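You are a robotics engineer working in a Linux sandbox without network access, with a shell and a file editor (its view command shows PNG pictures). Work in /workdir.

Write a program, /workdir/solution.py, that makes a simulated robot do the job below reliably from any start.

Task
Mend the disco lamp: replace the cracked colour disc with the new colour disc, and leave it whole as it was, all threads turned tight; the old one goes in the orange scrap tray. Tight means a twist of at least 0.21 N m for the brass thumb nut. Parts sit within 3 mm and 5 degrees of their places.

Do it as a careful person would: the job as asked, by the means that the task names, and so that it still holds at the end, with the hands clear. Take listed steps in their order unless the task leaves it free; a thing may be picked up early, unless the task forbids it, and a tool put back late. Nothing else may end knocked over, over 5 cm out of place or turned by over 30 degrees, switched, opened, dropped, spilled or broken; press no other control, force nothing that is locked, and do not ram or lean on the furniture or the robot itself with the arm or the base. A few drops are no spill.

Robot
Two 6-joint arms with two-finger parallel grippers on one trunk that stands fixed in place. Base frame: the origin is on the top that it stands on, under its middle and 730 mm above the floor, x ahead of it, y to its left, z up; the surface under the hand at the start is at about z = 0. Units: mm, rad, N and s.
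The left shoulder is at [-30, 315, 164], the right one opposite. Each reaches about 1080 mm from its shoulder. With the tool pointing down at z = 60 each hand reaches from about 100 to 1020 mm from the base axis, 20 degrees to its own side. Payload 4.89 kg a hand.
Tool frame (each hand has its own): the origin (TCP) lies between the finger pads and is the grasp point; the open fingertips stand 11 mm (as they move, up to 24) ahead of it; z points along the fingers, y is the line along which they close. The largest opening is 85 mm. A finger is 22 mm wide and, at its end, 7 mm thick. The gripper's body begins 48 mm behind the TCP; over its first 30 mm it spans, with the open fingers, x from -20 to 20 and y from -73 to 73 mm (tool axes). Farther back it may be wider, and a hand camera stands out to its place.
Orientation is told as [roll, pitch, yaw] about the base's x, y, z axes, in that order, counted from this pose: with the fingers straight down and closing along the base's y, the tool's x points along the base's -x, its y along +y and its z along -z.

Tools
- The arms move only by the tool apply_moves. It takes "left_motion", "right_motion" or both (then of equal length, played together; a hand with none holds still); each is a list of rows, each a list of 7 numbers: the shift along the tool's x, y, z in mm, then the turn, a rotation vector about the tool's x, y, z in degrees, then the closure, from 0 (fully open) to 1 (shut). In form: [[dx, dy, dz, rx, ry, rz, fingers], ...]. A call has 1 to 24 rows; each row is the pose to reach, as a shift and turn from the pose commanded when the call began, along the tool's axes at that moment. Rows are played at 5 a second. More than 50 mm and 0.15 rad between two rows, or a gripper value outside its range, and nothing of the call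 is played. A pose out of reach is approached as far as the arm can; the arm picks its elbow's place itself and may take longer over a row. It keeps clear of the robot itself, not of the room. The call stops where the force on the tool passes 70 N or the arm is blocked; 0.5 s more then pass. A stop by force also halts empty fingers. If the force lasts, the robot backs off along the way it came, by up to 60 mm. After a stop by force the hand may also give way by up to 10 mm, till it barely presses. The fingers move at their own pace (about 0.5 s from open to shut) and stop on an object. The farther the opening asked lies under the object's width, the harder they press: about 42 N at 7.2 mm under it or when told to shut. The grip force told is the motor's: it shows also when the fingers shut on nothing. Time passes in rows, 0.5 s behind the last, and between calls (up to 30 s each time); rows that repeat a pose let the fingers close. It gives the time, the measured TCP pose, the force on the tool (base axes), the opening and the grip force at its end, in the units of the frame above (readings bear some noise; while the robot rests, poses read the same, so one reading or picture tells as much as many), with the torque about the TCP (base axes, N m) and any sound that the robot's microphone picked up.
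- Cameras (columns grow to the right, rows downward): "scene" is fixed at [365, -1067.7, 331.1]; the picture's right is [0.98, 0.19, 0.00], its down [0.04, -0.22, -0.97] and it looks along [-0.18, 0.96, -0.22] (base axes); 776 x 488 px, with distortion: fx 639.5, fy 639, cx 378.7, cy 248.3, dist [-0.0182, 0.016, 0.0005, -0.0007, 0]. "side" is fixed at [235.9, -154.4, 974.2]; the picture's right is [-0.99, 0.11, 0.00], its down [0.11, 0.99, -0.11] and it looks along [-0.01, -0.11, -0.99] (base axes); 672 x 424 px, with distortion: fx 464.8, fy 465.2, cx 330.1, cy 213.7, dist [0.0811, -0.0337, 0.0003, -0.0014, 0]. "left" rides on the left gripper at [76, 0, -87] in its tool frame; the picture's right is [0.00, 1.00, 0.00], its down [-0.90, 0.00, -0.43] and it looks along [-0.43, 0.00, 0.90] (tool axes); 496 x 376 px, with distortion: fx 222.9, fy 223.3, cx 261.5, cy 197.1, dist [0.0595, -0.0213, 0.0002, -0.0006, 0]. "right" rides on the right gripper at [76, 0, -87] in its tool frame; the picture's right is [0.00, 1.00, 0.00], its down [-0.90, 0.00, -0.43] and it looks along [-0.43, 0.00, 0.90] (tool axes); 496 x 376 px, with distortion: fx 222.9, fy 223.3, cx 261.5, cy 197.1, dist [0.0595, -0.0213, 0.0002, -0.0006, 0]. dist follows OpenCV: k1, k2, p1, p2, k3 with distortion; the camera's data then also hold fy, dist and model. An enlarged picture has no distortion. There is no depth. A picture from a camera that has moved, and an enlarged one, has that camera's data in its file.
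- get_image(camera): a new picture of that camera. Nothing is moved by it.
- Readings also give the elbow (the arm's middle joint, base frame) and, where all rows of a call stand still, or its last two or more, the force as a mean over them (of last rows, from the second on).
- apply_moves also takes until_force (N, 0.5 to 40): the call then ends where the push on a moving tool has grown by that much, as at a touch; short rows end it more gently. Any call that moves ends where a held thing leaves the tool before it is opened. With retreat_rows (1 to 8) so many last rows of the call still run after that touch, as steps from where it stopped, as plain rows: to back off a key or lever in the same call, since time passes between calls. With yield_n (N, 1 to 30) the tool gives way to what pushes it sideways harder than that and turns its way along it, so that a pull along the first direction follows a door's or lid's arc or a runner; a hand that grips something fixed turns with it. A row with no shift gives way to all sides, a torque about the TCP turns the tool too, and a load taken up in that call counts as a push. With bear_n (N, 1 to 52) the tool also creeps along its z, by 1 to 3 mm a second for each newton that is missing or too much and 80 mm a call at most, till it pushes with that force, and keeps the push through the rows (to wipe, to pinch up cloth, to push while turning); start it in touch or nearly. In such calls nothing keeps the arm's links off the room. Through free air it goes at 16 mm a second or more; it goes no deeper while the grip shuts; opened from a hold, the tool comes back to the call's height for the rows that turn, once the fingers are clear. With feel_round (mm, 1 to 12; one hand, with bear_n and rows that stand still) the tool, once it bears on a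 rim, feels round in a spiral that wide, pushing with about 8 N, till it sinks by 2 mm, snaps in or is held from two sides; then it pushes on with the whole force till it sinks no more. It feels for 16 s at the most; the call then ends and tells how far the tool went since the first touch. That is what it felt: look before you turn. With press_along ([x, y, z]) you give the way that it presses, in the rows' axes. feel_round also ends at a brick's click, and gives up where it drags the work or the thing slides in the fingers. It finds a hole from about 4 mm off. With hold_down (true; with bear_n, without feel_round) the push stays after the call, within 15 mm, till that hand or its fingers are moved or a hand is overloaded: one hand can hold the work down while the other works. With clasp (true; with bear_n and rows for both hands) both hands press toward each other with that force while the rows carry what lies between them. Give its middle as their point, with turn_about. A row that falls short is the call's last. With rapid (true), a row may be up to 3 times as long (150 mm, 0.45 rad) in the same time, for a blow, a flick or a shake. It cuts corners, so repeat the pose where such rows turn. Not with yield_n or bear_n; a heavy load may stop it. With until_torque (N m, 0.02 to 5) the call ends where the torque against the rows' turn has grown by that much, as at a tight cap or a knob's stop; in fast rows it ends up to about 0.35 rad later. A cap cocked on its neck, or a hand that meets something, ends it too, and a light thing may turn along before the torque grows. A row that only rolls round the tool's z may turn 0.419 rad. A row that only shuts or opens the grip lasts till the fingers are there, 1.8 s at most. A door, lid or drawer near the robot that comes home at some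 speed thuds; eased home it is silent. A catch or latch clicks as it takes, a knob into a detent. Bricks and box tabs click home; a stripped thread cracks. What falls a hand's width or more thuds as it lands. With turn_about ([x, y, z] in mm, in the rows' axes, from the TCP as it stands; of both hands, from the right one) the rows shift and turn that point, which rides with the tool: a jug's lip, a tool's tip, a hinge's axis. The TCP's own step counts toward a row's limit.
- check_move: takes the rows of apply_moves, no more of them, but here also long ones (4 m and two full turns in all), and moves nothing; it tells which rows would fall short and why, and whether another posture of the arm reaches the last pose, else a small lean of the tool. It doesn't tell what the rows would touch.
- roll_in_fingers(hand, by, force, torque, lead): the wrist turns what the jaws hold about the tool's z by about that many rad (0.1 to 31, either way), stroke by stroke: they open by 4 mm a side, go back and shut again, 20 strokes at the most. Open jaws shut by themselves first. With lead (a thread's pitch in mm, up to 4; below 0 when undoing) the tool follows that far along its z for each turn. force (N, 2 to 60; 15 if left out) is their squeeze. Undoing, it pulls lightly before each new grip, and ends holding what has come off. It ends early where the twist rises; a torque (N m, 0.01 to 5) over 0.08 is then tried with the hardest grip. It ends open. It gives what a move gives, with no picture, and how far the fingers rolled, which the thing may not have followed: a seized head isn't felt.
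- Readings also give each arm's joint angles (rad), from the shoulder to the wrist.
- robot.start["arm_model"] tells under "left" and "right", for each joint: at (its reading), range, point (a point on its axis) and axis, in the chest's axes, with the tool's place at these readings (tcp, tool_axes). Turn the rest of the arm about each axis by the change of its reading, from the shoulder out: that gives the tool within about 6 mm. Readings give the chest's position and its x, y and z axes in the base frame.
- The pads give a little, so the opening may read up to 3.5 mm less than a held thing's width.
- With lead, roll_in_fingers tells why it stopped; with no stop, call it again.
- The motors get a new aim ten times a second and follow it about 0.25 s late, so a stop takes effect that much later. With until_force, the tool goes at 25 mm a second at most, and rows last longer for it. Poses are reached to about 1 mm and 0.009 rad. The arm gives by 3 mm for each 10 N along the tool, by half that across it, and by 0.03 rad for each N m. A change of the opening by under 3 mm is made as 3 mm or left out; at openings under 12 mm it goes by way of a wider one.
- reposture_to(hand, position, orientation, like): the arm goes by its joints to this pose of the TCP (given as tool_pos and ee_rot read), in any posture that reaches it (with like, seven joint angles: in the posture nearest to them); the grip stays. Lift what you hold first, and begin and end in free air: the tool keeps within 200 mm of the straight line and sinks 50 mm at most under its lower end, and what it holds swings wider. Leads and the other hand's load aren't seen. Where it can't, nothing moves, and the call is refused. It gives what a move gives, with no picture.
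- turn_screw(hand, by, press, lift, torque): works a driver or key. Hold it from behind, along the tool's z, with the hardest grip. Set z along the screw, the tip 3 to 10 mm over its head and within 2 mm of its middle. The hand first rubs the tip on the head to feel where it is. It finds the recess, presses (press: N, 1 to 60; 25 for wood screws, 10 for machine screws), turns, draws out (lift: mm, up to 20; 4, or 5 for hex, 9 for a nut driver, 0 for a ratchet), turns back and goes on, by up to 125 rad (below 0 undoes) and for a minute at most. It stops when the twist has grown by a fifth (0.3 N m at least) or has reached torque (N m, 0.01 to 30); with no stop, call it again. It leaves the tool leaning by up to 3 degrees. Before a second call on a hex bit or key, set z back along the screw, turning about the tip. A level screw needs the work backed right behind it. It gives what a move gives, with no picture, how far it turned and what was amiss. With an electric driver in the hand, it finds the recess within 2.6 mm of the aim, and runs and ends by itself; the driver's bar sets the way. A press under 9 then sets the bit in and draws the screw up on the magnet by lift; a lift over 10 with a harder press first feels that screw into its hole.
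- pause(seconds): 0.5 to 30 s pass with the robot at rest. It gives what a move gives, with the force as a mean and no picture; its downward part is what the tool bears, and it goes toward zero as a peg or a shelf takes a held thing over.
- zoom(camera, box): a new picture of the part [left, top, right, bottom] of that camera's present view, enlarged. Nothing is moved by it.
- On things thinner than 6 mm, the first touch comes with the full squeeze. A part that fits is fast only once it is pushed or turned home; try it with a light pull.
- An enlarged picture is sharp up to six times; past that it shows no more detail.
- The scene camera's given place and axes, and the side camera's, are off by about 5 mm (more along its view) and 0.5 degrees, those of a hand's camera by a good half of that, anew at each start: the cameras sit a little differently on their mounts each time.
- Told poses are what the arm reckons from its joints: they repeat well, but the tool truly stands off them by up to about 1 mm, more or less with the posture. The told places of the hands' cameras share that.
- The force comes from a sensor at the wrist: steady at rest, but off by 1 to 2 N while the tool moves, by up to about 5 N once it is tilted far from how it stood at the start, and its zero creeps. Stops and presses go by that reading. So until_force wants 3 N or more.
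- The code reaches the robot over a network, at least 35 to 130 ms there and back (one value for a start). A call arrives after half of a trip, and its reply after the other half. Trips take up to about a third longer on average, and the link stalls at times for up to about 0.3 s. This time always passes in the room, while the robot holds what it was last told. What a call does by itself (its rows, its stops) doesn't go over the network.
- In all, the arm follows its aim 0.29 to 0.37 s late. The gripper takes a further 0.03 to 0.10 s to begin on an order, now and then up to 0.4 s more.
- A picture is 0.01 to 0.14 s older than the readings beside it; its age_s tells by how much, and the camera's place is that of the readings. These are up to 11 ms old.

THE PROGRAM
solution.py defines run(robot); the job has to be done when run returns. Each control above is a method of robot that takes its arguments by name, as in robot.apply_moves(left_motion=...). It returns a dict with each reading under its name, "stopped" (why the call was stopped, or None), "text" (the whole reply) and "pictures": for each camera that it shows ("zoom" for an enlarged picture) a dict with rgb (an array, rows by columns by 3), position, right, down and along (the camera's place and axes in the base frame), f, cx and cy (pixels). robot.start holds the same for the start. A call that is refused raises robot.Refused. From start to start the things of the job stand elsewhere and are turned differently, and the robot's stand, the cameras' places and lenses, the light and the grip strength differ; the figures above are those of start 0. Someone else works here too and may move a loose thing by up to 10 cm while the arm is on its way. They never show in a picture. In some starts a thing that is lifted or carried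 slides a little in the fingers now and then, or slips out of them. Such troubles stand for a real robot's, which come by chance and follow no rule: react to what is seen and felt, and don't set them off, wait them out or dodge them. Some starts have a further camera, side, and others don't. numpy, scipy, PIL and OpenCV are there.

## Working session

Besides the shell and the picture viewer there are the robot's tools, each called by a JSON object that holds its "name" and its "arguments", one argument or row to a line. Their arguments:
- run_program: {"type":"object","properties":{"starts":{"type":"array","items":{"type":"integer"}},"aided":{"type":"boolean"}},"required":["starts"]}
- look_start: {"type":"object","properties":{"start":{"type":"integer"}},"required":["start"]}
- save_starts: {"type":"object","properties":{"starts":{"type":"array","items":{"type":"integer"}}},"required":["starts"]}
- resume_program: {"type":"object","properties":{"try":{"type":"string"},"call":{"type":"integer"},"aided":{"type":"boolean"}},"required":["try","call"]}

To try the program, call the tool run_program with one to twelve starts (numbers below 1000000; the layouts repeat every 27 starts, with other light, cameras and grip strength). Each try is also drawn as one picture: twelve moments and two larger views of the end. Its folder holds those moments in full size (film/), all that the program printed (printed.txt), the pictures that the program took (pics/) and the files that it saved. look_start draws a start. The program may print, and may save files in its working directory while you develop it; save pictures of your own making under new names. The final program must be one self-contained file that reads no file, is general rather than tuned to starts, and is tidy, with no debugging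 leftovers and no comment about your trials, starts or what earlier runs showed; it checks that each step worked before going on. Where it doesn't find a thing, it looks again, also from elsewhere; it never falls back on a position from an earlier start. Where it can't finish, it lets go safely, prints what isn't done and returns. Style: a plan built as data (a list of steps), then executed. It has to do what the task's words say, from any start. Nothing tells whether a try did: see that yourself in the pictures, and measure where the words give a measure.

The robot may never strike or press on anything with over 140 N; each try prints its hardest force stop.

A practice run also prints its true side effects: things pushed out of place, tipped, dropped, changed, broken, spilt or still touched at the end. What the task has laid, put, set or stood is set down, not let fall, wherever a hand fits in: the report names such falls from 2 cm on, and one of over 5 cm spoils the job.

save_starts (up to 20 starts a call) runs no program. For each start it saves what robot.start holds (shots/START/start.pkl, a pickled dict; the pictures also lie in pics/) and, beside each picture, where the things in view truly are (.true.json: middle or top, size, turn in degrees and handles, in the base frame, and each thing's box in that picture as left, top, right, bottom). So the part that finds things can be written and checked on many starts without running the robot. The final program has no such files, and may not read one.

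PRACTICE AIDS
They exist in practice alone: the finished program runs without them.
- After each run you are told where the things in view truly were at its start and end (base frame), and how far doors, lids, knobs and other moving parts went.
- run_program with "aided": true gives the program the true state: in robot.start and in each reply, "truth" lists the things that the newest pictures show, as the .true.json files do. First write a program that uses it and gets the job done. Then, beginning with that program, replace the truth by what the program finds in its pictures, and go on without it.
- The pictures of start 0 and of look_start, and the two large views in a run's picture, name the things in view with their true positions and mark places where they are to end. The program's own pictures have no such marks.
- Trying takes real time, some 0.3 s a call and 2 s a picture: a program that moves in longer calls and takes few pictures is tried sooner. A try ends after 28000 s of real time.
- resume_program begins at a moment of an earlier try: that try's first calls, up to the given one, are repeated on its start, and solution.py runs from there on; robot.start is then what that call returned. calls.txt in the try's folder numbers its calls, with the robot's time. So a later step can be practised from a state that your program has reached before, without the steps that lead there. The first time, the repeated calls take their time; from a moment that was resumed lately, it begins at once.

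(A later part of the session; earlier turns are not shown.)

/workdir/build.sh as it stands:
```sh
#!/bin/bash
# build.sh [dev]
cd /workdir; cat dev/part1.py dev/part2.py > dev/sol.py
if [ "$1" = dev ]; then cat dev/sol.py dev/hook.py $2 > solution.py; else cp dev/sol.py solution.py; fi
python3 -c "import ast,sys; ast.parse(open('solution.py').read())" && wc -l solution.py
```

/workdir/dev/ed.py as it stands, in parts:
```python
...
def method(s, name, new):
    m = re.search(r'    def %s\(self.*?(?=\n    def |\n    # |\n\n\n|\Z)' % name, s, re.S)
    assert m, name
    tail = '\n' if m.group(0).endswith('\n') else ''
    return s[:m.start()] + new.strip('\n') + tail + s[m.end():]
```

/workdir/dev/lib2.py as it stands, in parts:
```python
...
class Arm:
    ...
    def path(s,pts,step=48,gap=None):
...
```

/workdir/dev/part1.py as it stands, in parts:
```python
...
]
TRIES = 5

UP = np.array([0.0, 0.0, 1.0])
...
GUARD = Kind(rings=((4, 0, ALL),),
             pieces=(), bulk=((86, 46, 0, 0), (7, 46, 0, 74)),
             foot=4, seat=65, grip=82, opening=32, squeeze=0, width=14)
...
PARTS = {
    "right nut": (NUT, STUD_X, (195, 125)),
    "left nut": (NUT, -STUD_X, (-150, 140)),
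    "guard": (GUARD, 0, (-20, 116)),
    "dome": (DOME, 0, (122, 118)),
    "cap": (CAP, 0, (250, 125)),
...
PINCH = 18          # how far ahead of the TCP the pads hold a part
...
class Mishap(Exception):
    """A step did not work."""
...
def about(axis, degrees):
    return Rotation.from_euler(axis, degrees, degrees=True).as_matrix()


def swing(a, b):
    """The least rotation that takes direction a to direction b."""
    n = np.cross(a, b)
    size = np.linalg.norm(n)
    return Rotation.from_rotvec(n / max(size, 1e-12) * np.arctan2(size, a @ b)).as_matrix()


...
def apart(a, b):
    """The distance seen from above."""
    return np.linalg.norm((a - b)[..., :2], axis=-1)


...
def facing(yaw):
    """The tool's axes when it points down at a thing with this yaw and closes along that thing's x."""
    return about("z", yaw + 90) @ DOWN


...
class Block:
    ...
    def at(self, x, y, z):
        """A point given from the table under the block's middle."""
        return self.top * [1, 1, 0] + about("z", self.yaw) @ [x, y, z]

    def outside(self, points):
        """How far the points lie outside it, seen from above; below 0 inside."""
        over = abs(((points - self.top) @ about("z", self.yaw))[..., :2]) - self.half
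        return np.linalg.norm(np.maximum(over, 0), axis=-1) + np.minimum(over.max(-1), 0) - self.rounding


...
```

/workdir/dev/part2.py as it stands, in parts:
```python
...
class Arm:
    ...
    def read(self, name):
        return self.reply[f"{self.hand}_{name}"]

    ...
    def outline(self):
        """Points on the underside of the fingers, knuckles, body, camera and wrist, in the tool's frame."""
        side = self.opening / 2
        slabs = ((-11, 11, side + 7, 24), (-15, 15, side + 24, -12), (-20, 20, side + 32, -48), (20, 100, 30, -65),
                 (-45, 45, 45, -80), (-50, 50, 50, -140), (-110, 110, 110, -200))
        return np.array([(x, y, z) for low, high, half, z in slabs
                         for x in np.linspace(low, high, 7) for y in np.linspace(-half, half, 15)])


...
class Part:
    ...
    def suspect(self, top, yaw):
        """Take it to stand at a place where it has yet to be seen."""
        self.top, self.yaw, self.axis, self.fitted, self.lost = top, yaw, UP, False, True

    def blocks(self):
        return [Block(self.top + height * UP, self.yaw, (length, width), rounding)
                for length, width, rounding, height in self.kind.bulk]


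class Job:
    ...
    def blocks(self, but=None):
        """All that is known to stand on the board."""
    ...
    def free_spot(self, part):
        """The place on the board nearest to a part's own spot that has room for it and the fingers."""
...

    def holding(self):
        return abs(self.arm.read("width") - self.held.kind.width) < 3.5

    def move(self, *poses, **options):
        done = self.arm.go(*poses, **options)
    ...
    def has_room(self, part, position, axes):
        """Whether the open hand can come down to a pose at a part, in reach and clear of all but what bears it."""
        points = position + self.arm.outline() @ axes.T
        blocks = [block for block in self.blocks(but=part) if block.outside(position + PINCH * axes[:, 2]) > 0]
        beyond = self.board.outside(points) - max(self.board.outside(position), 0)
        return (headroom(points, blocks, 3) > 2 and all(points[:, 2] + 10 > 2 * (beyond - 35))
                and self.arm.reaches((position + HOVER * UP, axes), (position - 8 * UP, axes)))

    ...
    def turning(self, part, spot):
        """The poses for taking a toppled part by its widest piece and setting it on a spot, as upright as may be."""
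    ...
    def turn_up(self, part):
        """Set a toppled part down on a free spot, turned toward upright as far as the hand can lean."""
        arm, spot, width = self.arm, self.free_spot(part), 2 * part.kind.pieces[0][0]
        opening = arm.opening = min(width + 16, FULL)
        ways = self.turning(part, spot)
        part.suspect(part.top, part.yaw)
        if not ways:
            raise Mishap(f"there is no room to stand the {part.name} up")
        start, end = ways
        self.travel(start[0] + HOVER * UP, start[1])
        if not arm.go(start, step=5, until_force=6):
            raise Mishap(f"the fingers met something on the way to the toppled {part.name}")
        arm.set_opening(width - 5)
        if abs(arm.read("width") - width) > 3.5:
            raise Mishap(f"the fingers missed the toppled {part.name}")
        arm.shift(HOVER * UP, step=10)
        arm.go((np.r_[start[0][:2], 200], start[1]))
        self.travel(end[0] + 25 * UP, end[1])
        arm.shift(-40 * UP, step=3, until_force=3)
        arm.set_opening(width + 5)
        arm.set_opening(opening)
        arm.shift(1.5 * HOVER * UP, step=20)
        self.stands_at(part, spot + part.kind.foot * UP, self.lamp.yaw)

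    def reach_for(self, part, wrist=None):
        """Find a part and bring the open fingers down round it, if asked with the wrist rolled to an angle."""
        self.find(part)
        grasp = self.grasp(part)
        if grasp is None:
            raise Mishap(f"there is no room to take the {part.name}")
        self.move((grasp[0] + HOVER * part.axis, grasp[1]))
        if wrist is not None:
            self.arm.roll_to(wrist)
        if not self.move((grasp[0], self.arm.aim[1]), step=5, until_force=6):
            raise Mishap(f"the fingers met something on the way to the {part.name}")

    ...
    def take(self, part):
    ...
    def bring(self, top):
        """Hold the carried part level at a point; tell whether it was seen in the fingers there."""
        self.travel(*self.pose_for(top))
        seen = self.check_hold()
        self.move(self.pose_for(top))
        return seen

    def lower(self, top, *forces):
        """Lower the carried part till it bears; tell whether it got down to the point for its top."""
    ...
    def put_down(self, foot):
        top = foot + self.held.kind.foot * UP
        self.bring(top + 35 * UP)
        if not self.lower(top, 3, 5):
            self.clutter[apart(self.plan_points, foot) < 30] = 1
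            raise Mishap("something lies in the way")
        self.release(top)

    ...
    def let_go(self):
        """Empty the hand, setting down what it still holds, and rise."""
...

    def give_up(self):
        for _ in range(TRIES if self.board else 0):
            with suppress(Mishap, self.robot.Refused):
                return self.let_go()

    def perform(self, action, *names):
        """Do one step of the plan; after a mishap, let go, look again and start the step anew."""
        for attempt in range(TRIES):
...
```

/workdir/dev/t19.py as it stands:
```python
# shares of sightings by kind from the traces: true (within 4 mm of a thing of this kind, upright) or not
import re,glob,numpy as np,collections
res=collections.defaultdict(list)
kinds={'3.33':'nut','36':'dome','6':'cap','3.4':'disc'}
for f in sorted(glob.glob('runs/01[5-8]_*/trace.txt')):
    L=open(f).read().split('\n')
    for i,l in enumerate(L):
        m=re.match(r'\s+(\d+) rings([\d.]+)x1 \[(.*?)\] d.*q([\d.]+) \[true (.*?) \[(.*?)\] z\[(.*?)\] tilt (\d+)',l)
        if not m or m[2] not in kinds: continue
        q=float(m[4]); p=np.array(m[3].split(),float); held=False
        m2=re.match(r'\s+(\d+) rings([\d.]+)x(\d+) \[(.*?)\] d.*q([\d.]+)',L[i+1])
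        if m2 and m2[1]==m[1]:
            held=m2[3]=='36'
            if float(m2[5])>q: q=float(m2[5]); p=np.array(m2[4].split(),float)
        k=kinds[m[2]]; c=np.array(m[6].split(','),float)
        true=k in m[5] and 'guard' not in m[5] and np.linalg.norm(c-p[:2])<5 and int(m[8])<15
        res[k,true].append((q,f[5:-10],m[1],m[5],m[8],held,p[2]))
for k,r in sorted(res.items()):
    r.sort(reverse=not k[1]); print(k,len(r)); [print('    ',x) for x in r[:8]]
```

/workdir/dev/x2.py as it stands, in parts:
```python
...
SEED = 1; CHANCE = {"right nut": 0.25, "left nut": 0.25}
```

View /workdir/pics/m1.png

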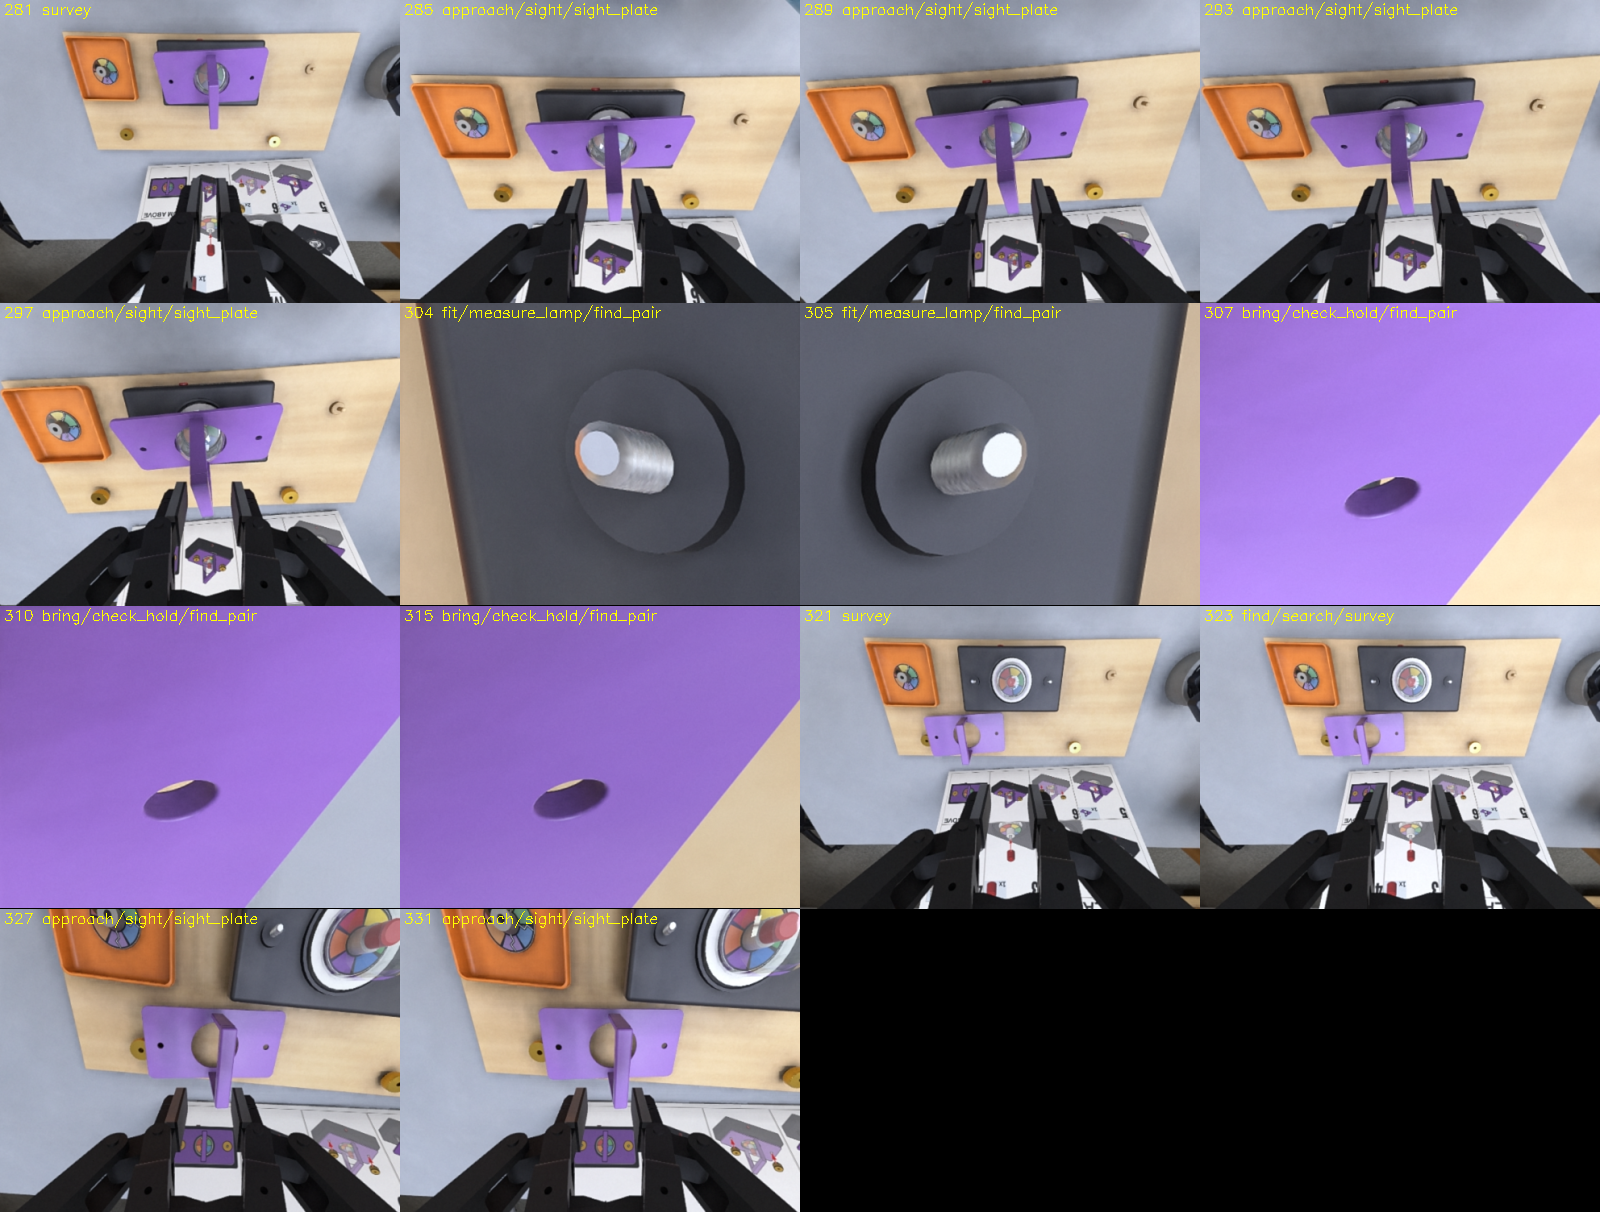

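```bash
cd /workdir && sed -n '/== fit right nut/,/== tighten right/p' runs/020_start36/trace.txt | grep -v "block \(lamp\|orange\)" | cut -c1-200 | head -24; for r in 017_start54 017_start55 018_start37; do grep -B3 "held thing left the tool;" runs/$r/trace.txt | cut -c1-170; done; grep -h "rings3.4x" runs/020_start*/trace.txt | grep -o "x[0-9]* .*q[0-9.]*" | awk '{print $1, $NF}' | sort | uniq -c | awk '{printf "%s:%s(%s) ", $2,$3,$1}'
```

```text
== fit right nut call 494 fix [-0.89  0.9  -2.41 -0.03  0.09  0.06] lamp (array([ 263.67, -262.27]), -44.63)
495 826s survey/travel [ 312.5 -212.8  340.1] [ 0. -0. 45.] F [-1.2  0.4 -0.7] T 0.0 w 37.2
499 831s find/approach/travel [ 488.3 -311.7  100.8] [ 0.  0. 45.] F [-0.5  0.8  0. ] T 0.01 w 37.2
     500 rings3.33x1 [ 489.77 -311.94   27.  ] d [ 1.27 -0.26  0.  ] ax [0. 0.] q0.90 [true brass thumb nut [489.0, -312.0] z[9.0, 27.0] tilt 0]
502 832s fit/take/reach_for [ 489.7 -312.   100.8] [-0.  0. 45.] F [-0.9  0.5 -0.2] T 0.01 w 37.2
503 835s fit/take/reach_for [ 490.3 -311.9   41.3] [ 0.  0. 45.] F [-0.7  0.8  0.3] T 0.0 w 37.2
504 837s fit/take/close_on [ 490.3 -311.8   41.4] [-0.  0. 45.] F [-0.9  0.7  0.3] T 0.02 w 26.0
505 839s fit/take/lift [ 489.7 -311.6   79.5] [-0.  0. 45.] F [-0.7  0.9 -0.3] T -0.02 w 18.5 stopped in row 8 (right hand): the held thing left the tool; the comma
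fit right nut: stopped in row 8 (right hand): the held thing left the tool; the commanded pose is now the measured one
506 840s let_go [ 489.9 -311.6   79.8] [-0.  0. 45.] F [-0.7  0.9 -0.2] T -0.02 w 28.3
507 841s let_go [ 489.3 -311.8  139.3] [-0.  0. 45.] F [-0.5  0.2 -0.5] T -0.01 w 28.3
508 842s let_go [ 489.4 -311.9  139.3] [-0.  0. -3.] F [-0.5  0.7 -0.4] T -0.01 w 28.3
509 846s survey/travel [ 313.4 -212.9  340.2] [-0.  0. 45.] F [-0.4  1.  -0.3] T 0.01 w 28.3
511 849s search/survey/travel [ 313.5 -212.9  340.2] [-0.  0. 45.] F [-0.4  1.1 -0.3] T 0.01 w 37.2
     513 candidates right nut [[[476.0, -308.0, 27.0], [484.0, -164.0, 18.0]], [[489.0, -312.0, 27.0], [469.0, -414.0, 31.0]]] true [([215.0, -215.0, 74.0], 0), ([487.0, -311.0, 18.0], 0)]
516 855s stands_at/approach/travel [ 487.9 -312.7  100.9] [ 0.  0. 45.] F [-1.   0.5  0.3] T 0.01 w 37.2
     517 rings3.33x1 [ 487.87 -311.22   27.  ] d [-0.95  1.27  0.  ] ax [0. 0.] q0.94 [true brass thumb nut [487.0, -311.0] z[9.0, 27.0] tilt 0]
520 857s find/approach/travel [ 487.  -311.5  100.1] [ 0.  0. 45.] F [-0.9  0.7  0.4] T 0.0 w 37.2
     521 rings3.33x1 [ 487.59 -311.06   27.  ] d [-0.28  0.16  0.  ] ax [0. 0.] q0.93 [true brass thumb nut [487.0, -311.0] z[9.0, 27.0] tilt 0]
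523 858s fit/take/reach_for [ 488.4 -311.2  101.1] [ 0.  0. 45.] F [-0.8  0.6  0.3] T 0.0 w 37.2
524 861s fit/take/reach_for [ 487.7 -310.7   40.5] [-0. -0. 45.] F [-0.6  0.6  0.4] T -0.02 w 37.2
525 863s fit/take/close_on [ 487.6 -310.7   40.7] [-0. -0. 45.] F [-0.3  0.5  0.5] T -0.02 w 26.0
526 866s fit/take/lift [ 487.4 -310.5  100.4] [-0. -0. 45.] F [-0.7  0.5 -1.4] T 0.0 w 26.0
527 869s fit/measure_lamp/travel [ 327.  -197.7  155.9] [-0. -0. 45.] F [-0.5  0.5 -0.7] T 0.0 w 26.0
330 638s fit/take/reach_for [ 489.5 -309.1   40.7] [-0. -0. 45.] F [ 0.3 -0.3  0.5] T 0.01 w 37.2
331 640s fit/take/close_on [ 489.5 -309.1   40.7] [-0. -0. 45.] F [0.4 0.1 0.9] T 0.03 w 27.6
332 643s fit/take/lift [ 489.4 -309.   101.2] [-0. -0. 45.] F [ 0.8  0.1 -0.5] T 0.0 w 27.6
333 645s fit/measure_lamp/travel [ 324.3 -199.5  156.5] [-0. -0. 45.] F [ 0.5 -0.4  1. ] T 0.01 w 18.0 heard: thud stopped in row 9 (right hand): the held thing left the 
fit right nut: stopped in row 9 (right hand): the held thing left the tool; the commanded pose is now the measured one
336 630s fit/take/reach_for [ 490.2 -307.9  101.1] [ 0.  0. 45.] F [-0.2  0.1  0. ] T 0.01 w 36.9
337 633s fit/take/reach_for [ 490.4 -308.    41.1] [ 0.  0. 45.] F [0.5 0.  0.5] T 0.03 w 36.9
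338 634s fit/take/close_on [ 490.4 -308.    41.1] [ 0.  0. 45.] F [0.1 0.  0.4] T 0.03 w 27.6
339 636s fit/take/lift [ 490.4 -307.6   90.6] [ 0.  0. 45.] F [ 0.1 -0.3 -0.4] T -0.01 w 17.7 stopped in row 11 (right hand): the held thing left the tool; the comm
fit right nut: stopped in row 11 (right hand): the held thing left the tool; the commanded pose is now the measured one
718 1194s fit/take/reach_for [ 378.3 -114.6  101. ] [ 0. -0.  1.] F [ 0.  -0.5  1.1] T 0.0 w 37.1
719 1197s fit/take/reach_for [ 377.6 -114.3   40.4] [ 0. -0.  1.] F [-0.2 -0.1  1.5] T 0.0 w 37.1
720 1198s fit/take/close_on [ 377.6 -114.3   40.4] [0. 0. 1.] F [-0.3 -0.1  1.5] T 0.01 w 27.3
721 1201s fit/take/lift [ 378.1 -114.1   79.1] [-0. -0.  1.] F [-0.5 -0.3  0.6] T -0.02 w 18.0 stopped in row 8 (left hand): the held thing left the tool; the comman
fit right nut: stopped in row 8 (left hand): the held thing left the tool; the commanded pose is now the measured one
x1:q0.03(2) x1:q0.04(2) x1:q0.05(1) x1:q0.06(2) x1:q0.08(2) x1:q0.10(2) x1:q0.11(1) x1:q0.12(1) x1:q0.13(2) x1:q0.14(3) x1:q0.15(1) x1:q0.16(2) x1:q0.18(1) x1:q0.24(1) x1:q0.49(1) x1:q0.53(1) x1:q0.57(1) x1:q0.60(1) x1:q0.61(1) x1:q0.62(1) x1:q0.63(1) x1:q0.65(2) x1:q0.66(4) x1:q0.67(4) x1:q0.68(2) x1:q0.69(3) x1:q0.70(5) x1:q0.74(1) x1:q0.75(3) x1:q0.76(3) x1:q0.77(4) x1:q0.78(4) x1:q0.79(3) x1:q0.80(2) x1:q0.81(5) x1:q0.82(4) x1:q0.83(1) x1:q0.85(4) x1:q0.88(2) x1:q0.89(4) x1:q0.90(2) x1:q0.91(10) x1:q0.92(3) x1:q0.93(2) x1:q0.95(4) x1:q0.96(5) x1:q0.97(20) x1:q0.98(6) x36:q0.53(2) x36:q0.54(1) x36:q0.61(1) x36:q0.62(1) x36:q0.63(1) x36:q0.65(1) x36:q0.66(2) x36:q0.67(2) x36:q0.68(4) x36:q0.69(4) x36:q0.70(3) x36:q0.71(3) x36:q0.72(1) x95:q0.03(1) x95:q0.04(2) x95:q0.07(3) x95:q0.15(1) x95:q0.19(1) x95:q0.21(1) x95:q0.22(2) x95:q0.24(4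) x95:q0.25(1) x95:q0.26(3) x95:q0.27(1) x95:q0.34(1) x95:q0.71(1) x95:q0.75(3) x95:q0.76(1) x95:q0.77(3) x95:q0.78(2) x95:q0.79(5) x95:q0.80(6) x95:q0.81(3) x95:q0.82(4) x95:q0.83(1) x95:q0.84(2) x95:q0.86(1) x95:q0.91(2) x95:q0.96(2) 
```

```bash
cd /workdir && sed -i "s/runs\/01\[5-8\]_/runs\/020_/; s/true=k in m\[5\] and 'guard' not in m\[5\]/true=(k in m[5] and 'guard' not in m[5] or k=='dome' and 'disc' in m[5] and q>0.6)/" dev/t19.py && python3 dev/t19.py; sed -n '/def grasp/,/def turning/p' dev/part2.py
```

```text
('cap', np.False_) 2
     (0.44, '020_start30', '313', 'new colour disc', '0', False, np.float64(109.35))
     (0.03, '020_start28', '273', 'red spindle cap', '0', False, np.float64(35.65))
('cap', True) 92
     (0.8, '020_start31', '242', 'red spindle cap', '1', True, np.float64(61.29))
     (0.82, '020_start37', '355', 'red spindle cap', '0', True, np.float64(156.6))
     (0.83, '020_start32', '211', 'red spindle cap', '0', True, np.float64(54.02))
     (0.83, '020_start33', '160', 'red spindle cap', '0', True, np.float64(60.19))
     (0.83, '020_start38', '241', 'red spindle cap', '0', True, np.float64(60.0))
     (0.84, '020_start30', '228', 'red spindle cap', '0', True, np.float64(60.0))
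     (0.84, '020_start31', '308', 'red spindle cap', '2', True, np.float64(157.54))
     (0.84, '020_start32', '206', 'red spindle cap', '0', True, np.float64(59.93))
('disc', False) 24
     (0.92, '020_start31', '573', 'orange scrap tray', '0', False, np.float64(31.0))
     (0.91, '020_start30', '253', 'orange scrap tray', '0', False, np.float64(31.0))
     (0.89, '020_start34', '185', 'orange scrap tray', '0', False, np.float64(31.0))
     (0.34, '020_start37', '254', 'cracked colour disc', '0', False, np.float64(87.96))
     (0.27, '020_start38', '500', 'new colour disc', '136', False, np.float64(70.53))
     (0.26, '020_start38', '433', 'new colour disc', '136', False, np.float64(70.48))
     (0.26, '020_start38', '426', 'new colour disc', '136', False, np.float64(89.28))
     (0.26, '020_start38', '360', 'new colour disc', '136', False, np.float64(90.15))
('disc', True) 118
     (0.54, '020_start28', '179', 'cracked colour disc', '0', True, np.float64(68.46))
     (0.61, '020_start36', '310', 'new colour disc', '1', True, np.float64(140.7))
     (0.62, '020_start28', '203', 'new colour disc', '0', True, np.float64(140.1))
     (0.63, '020_start27', '203', 'new colour disc', '1', True, np.float64(140.96))
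     (0.65, '020_start28', '238', 'new colour disc', '0', True, np.float64(140.5))
     (0.65, '020_start33', '203', 'new colour disc', '0', True, np.float64(140.9))
     (0.66, '020_start29', '253', 'cracked colour disc', '0', True, np.float64(65.8))
     (0.66, '020_start32', '318', 'new colour disc', '0', True, np.float64(140.8))
('dome', False) 16
     (0.82, '020_start28', '324', 'red spindle cap', '0', True, np.float64(121.18))
     (0.8, '020_start32', '368', 'red spindle cap', '0', True, np.float64(121.31))
     (0.8, '020_start29', '351', 'red spindle cap', '0', True, np.float64(119.44))
     (0.8, '020_start27', '280', 'red spindle cap', '0', True, np.float64(121.52))
     (0.8, '020_start27', '254', 'red spindle cap', '0', True, np.float64(121.06))
     (0.79, '020_start36', '361', 'red spindle cap', '0', True, np.float64(121.25))
     (0.79, '020_start33', '254', 'red spindle cap', '0', True, np.float64(119.27))
     (0.76, '020_start35', '425', 'red spindle cap', '0', True, np.float64(120.9))
('dome', True) 70
     (0.74, '020_start37', '207', 'prism dome', '0', True, np.float64(50.59))
     (0.76, '020_start30', '183', 'prism dome', '0', True, np.float64(50.78))
     (0.77, '020_start29', '173', 'prism dome', '0', True, np.float64(49.59))
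     (0.77, '020_start30', '159', 'prism dome', '0', True, np.float64(50.65))
     (0.78, '020_start27', '141', 'prism dome', '0', True, np.float64(51.6))
     (0.78, '020_start31', '203', 'prism dome', '0', True, np.float64(49.99))
     (0.78, '020_start32', '187', 'prism dome', '0', True, np.float64(51.63))
     (0.78, '020_start33', '141', 'prism dome', '0', True, np.float64(49.66))
('nut', False) 2
     (0.02, '020_start35', '551', 'brass thumb nut', '0', False, np.float64(35.73))
     (0.02, '020_start34', '395', 'red spindle cap', '0', False, np.float64(89.0))
('nut', True) 220
     (0.77, '020_start28', '520', 'brass thumb nut', '0', False, np.float64(83.0))
     (0.81, '020_start28', '523', 'brass thumb nut', '0', False, np.float64(83.0))
     (0.81, '020_start36', '606', 'brass thumb nut', '0', False, np.float64(83.0))
     (0.83, '020_start27', '325', 'brass thumb nut', '0', True, np.float64(149.2))
     (0.83, '020_start34', '495', 'brass thumb nut', '0', False, np.float64(83.0))
     (0.85, '020_start31', '429', 'brass thumb nut', '0', True, np.float64(148.56))
     (0.85, '020_start36', '406', 'brass thumb nut', '2', True, np.float64(148.8))
     (0.85, '020_start37', '572', 'brass thumb nut', '0', False, np.float64(83.0))
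    def grasp(self, part):
        """The pose for taking a part that has room, turned and leaning as little as may be."""
        for lean in (0, 10, 20, 28, -15):
            for turn in (0,) if part.kind is GUARD else (0, 30, -30, 60, -60, 90, -90):
                axes = swing(UP, part.axis) @ facing(part.yaw + turn) @ about("y", lean)
                rise = part.kind.grip - PINCH + 9 * np.sin(np.radians(abs(lean)))
                position = part.top + rise * part.axis - PINCH * axes[:, 2]
                if self.has_room(part, position, axes):
                    return position, axes
        return None

    def turning(self, part, spot):
```

```bash
cd /workdir && python3 - <<'E'
import sys; sys.path.insert(0,'dev'); from ed import *
s = open('dev/part2.py').read()
s = method(s, 'holding', '''
    def holding(self):
        return self.arm.read("width") > self.arm.opening + 3
''')
s = method(s, 'grasp', '''
    def grasp(self, part):
        """The pose for taking a part that has room: as central, upright and unturned as may be."""
        turns = (0,) if part.kind is GUARD else (0, 30, -30, 60, -60, 90, -90)
        for offset, lean, turn in product((0, 7, -7), (0, 10, 20, 28, -15), turns):
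            axes = swing(UP, part.axis) @ facing(part.yaw + turn) @ about("y", lean)
            rise = part.kind.grip - PINCH + 9 * np.sin(np.radians(abs(lean)))
            position = part.top + rise * part.axis + axes @ [offset, 0, -PINCH]
            if self.has_room(part, position, axes):
                return position, axes
        return None
''')
s = sub(s, '''        ways = self.turning(part, spot)
        part.suspect(part.top, part.yaw)
        if not ways:
            raise Mishap(f"there is no room to stand the {part.name} up")
        start, end = ways
''', '''        ways = self.turning(part, spot)
        if not ways:
            self.crowded = part
            raise Mishap(f"there is no room to stand the {part.name} up")
        start, end = ways
        part.suspect(part.top, part.yaw)
''')
s = sub(s, '''        if grasp is None:
            raise Mishap(f"there is no room to take''', '''        if grasp is None:
            self.crowded = part
            raise Mishap(f"there is no room to take''')
s = sub(s, '''        self.bring(top + 35 * UP)
        if not self.lower(top, 3, 5):
''', '''        level = self.bring(top + 35 * UP)
        if not self.lower(top, 3, 5) and level:
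''')
s = sub(s, '''in the tool's frame

    # Where things are''', '''in the tool's frame
        self.crowded = None                         # a part that the hand could not get at

    # Where things are''')
s = sub(s, '''    def give_up(self):''', '''    def make_room(self):
        """Move the nearest loose neighbour away from the part that the hand could not get at."""
        part, self.crowded = self.crowded, None
        gaps = [(other.blocks()[0].outside(part.top), other.name) for other in self.parts.values()
                if not (other is part or other.fitted or other.lost)]
        gap, name = min(gaps, default=(np.inf, None))
        part.suspect(part.top, part.yaw)
        if gap < 60:
            self.take(self.parts[name])
            self.clutter[apart(self.plan_points, part.top) < 70] = 1
            self.put_down(self.free_spot(self.held))

    def give_up(self):''')
s = sub(s, '''                    self.let_go()
                if self.board and not self.held:''', '''                    self.let_go()
                if self.crowded:
                    self.make_room()
                if self.board and not self.held:''')
open('dev/part2.py', 'w').write(s)
E
sed -n '/def turn_up/,/def close_on/p;/def put_down/,/def press/p;/# Mishaps/,$p' dev/part2.py; grep -n "DROP\|^==" runs/020_start30/printed.txt runs/020_start38/printed.txt | head -20; sed -n 300,306p runs/020_start30/calls.txt | cut -c1-200
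```

```text
    def turn_up(self, part):
        """Set a toppled part down on a free spot, turned toward upright as far as the hand can lean."""
        arm, spot, width = self.arm, self.free_spot(part), 2 * part.kind.pieces[0][0]
        opening = arm.opening = min(width + 16, FULL)
        ways = self.turning(part, spot)
        if not ways:
            self.crowded = part
            raise Mishap(f"there is no room to stand the {part.name} up")
        start, end = ways
        part.suspect(part.top, part.yaw)
        self.travel(start[0] + HOVER * UP, start[1])
        if not arm.go(start, step=5, until_force=6):
            raise Mishap(f"the fingers met something on the way to the toppled {part.name}")
        arm.set_opening(width - 5)
        if abs(arm.read("width") - width) > 3.5:
            raise Mishap(f"the fingers missed the toppled {part.name}")
        arm.shift(HOVER * UP, step=10)
        arm.go((np.r_[start[0][:2], 200], start[1]))
        self.travel(end[0] + 25 * UP, end[1])
        arm.shift(-40 * UP, step=3, until_force=3)
        arm.set_opening(width + 5)
        arm.set_opening(opening)
        arm.shift(1.5 * HOVER * UP, step=20)
        self.stands_at(part, spot + part.kind.foot * UP, self.lamp.yaw)

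    def reach_for(self, part, wrist=None):
        """Find a part and bring the open fingers down round it, if asked with the wrist rolled to an angle."""
        self.find(part)
        grasp = self.grasp(part)
        if grasp is None:
            self.crowded = part
            raise Mishap(f"there is no room to take the {part.name}")
        self.move((grasp[0] + HOVER * part.axis, grasp[1]))
        if wrist is not None:
            self.arm.roll_to(wrist)
        if not self.move((grasp[0], self.arm.aim[1]), step=5, until_force=6):
            raise Mishap(f"the fingers met something on the way to the {part.name}")

    def close_on(self, part):
    def put_down(self, foot):
        top = foot + self.held.kind.foot * UP
        level = self.bring(top + 35 * UP)
        if not self.lower(top, 3, 5) and level:
            self.clutter[apart(self.plan_points, foot) < 30] = 1
            raise Mishap("something lies in the way")
        self.release(top)

    def press(self, force):
    # Mishaps

    def let_go(self):
        """Empty the hand, setting down what it still holds, and rise."""
        if self.held and self.holding():
            self.put_down(self.free_spot(self.held))
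            return
        if self.held:
            self.held.suspect(self.ground(self.arm.pose()[0]) + self.held.kind.foot * UP, self.lamp.yaw)
            self.held = None
        self.arm.set_opening(max(self.arm.opening, self.arm.read("width") + 10))
        self.arm.shift(np.clip(250 - self.arm.aim[0][2], 0, HOVER) * UP, step=20)
        self.arm.roll_to(0)

    def make_room(self):
        """Move the nearest loose neighbour away from the part that the hand could not get at."""
        part, self.crowded = self.crowded, None
        gaps = [(other.blocks()[0].outside(part.top), other.name) for other in self.parts.values()
                if not (other is part or other.fitted or other.lost)]
        gap, name = min(gaps, default=(np.inf, None))
        part.suspect(part.top, part.yaw)
        if gap < 60:
            self.take(self.parts[name])
            self.clutter[apart(self.plan_points, part.top) < 70] = 1
            self.put_down(self.free_spot(self.held))

    def give_up(self):
        for _ in range(TRIES if self.board else 0):
            with suppress(Mishap, self.robot.Refused):
                return self.let_go()

    def perform(self, action, *names):
        """Do one step of the plan; after a mishap, let go, look again and start the step anew."""
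        for attempt in range(TRIES):
            try:
                if attempt and self.board:
                    self.let_go()
                if self.crowded:
                    self.make_room()
                if self.board and not self.held:
                    self.survey()
                    self.earlier = self.earlier if attempt else self.overview
                getattr(self, action)(*(self.parts[name] for name in names))
                return True
            except (Mishap, self.robot.Refused) as mishap:
                print(f"{action} {' '.join(names)}: {mishap}")
        return False


def run(robot):
    job = Job(robot)
    for index, step in enumerate(PLAN):
        if not job.perform(*step):
            job.give_up()
            print("Not done:", "; ".join(" ".join(step).replace("_", " ") for step in PLAN[index:]))
            return
    print("The lamp is mended.")
runs/020_start30/printed.txt:2:DROP dome [434.8, -264.6, 53.7] call 161
runs/020_start30/printed.txt:4:DROP cap [528.1, -350.1, 48.4] call 204
runs/020_start30/printed.txt:7:DROP cap [325.1, -195.7, 167.6] call 303
runs/020_start38/printed.txt:2:DROP right nut [487.2, -311.6, 70.6] call 65
runs/020_start38/printed.txt:5:DROP left nut [212.6, -212.8, 158.5] call 125
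runs/020_start38/printed.txt:7:DROP cap [528.9, -352.7, 168.0] call 217
runs/020_start38/printed.txt:10:DROP new disc [325.1, -198.4, 152.3] call 283
300 514.0 s apply_moves
301 515.2 s apply_moves
302 518.4 s apply_moves
303 521.1 s apply_moves
304 522.3 s apply_moves
305 523.5 s apply_moves
306 524.9 s apply_moves
```

```bash
cd /workdir && python3 - <<'E'
import sys,pickle,zlib; sys.path.insert(0,'dev'); from ed import *
s = open('dev/part2.py').read()
s = sub(s, '''        part.suspect(part.top, part.yaw)
        if gap < 60:
            self.take(self.parts[name])
            self.clutter[apart(self.plan_points, part.top) < 70] = 1
            self.put_down(self.free_spot(self.held))
''', '''        if gap < 60:
            self.take(self.parts[name])
            self.clutter[apart(self.plan_points, part.top) < 70] = 1
            self.put_down(self.free_spot(self.held))
        part.suspect(part.top, part.yaw)
''')
open('dev/part2.py', 'w').write(s)
p = open('dev/part1.py').read(); p = sub(p, 'TRIES = 5', 'TRIES = 6'); open('dev/part1.py', 'w').write(p)
x = open('dev/x2.py').read()
x += '''
_run2 = run
def run(robot):
    global CHANCE, SEED
    import os
    _print('cwd', os.getcwd())
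    leaf = [t for t in robot.start['truth'] if 'new' in t['name']][0]['centre']
    if not any(abs(leaf[0] - a) + abs(leaf[1] - b) < 2 for a, b in ((114, -157), (130, -157), (90, -165))):
        CHANCE = {n: 0.6 if 'nut' in n else 0.1 for n in PARTS}; SEED = 2
    _run2(robot)
'''
open('dev/x3.py', 'w').write(x)
E
./build.sh dev dev/x3.py
```

```text
1331 solution.py
```

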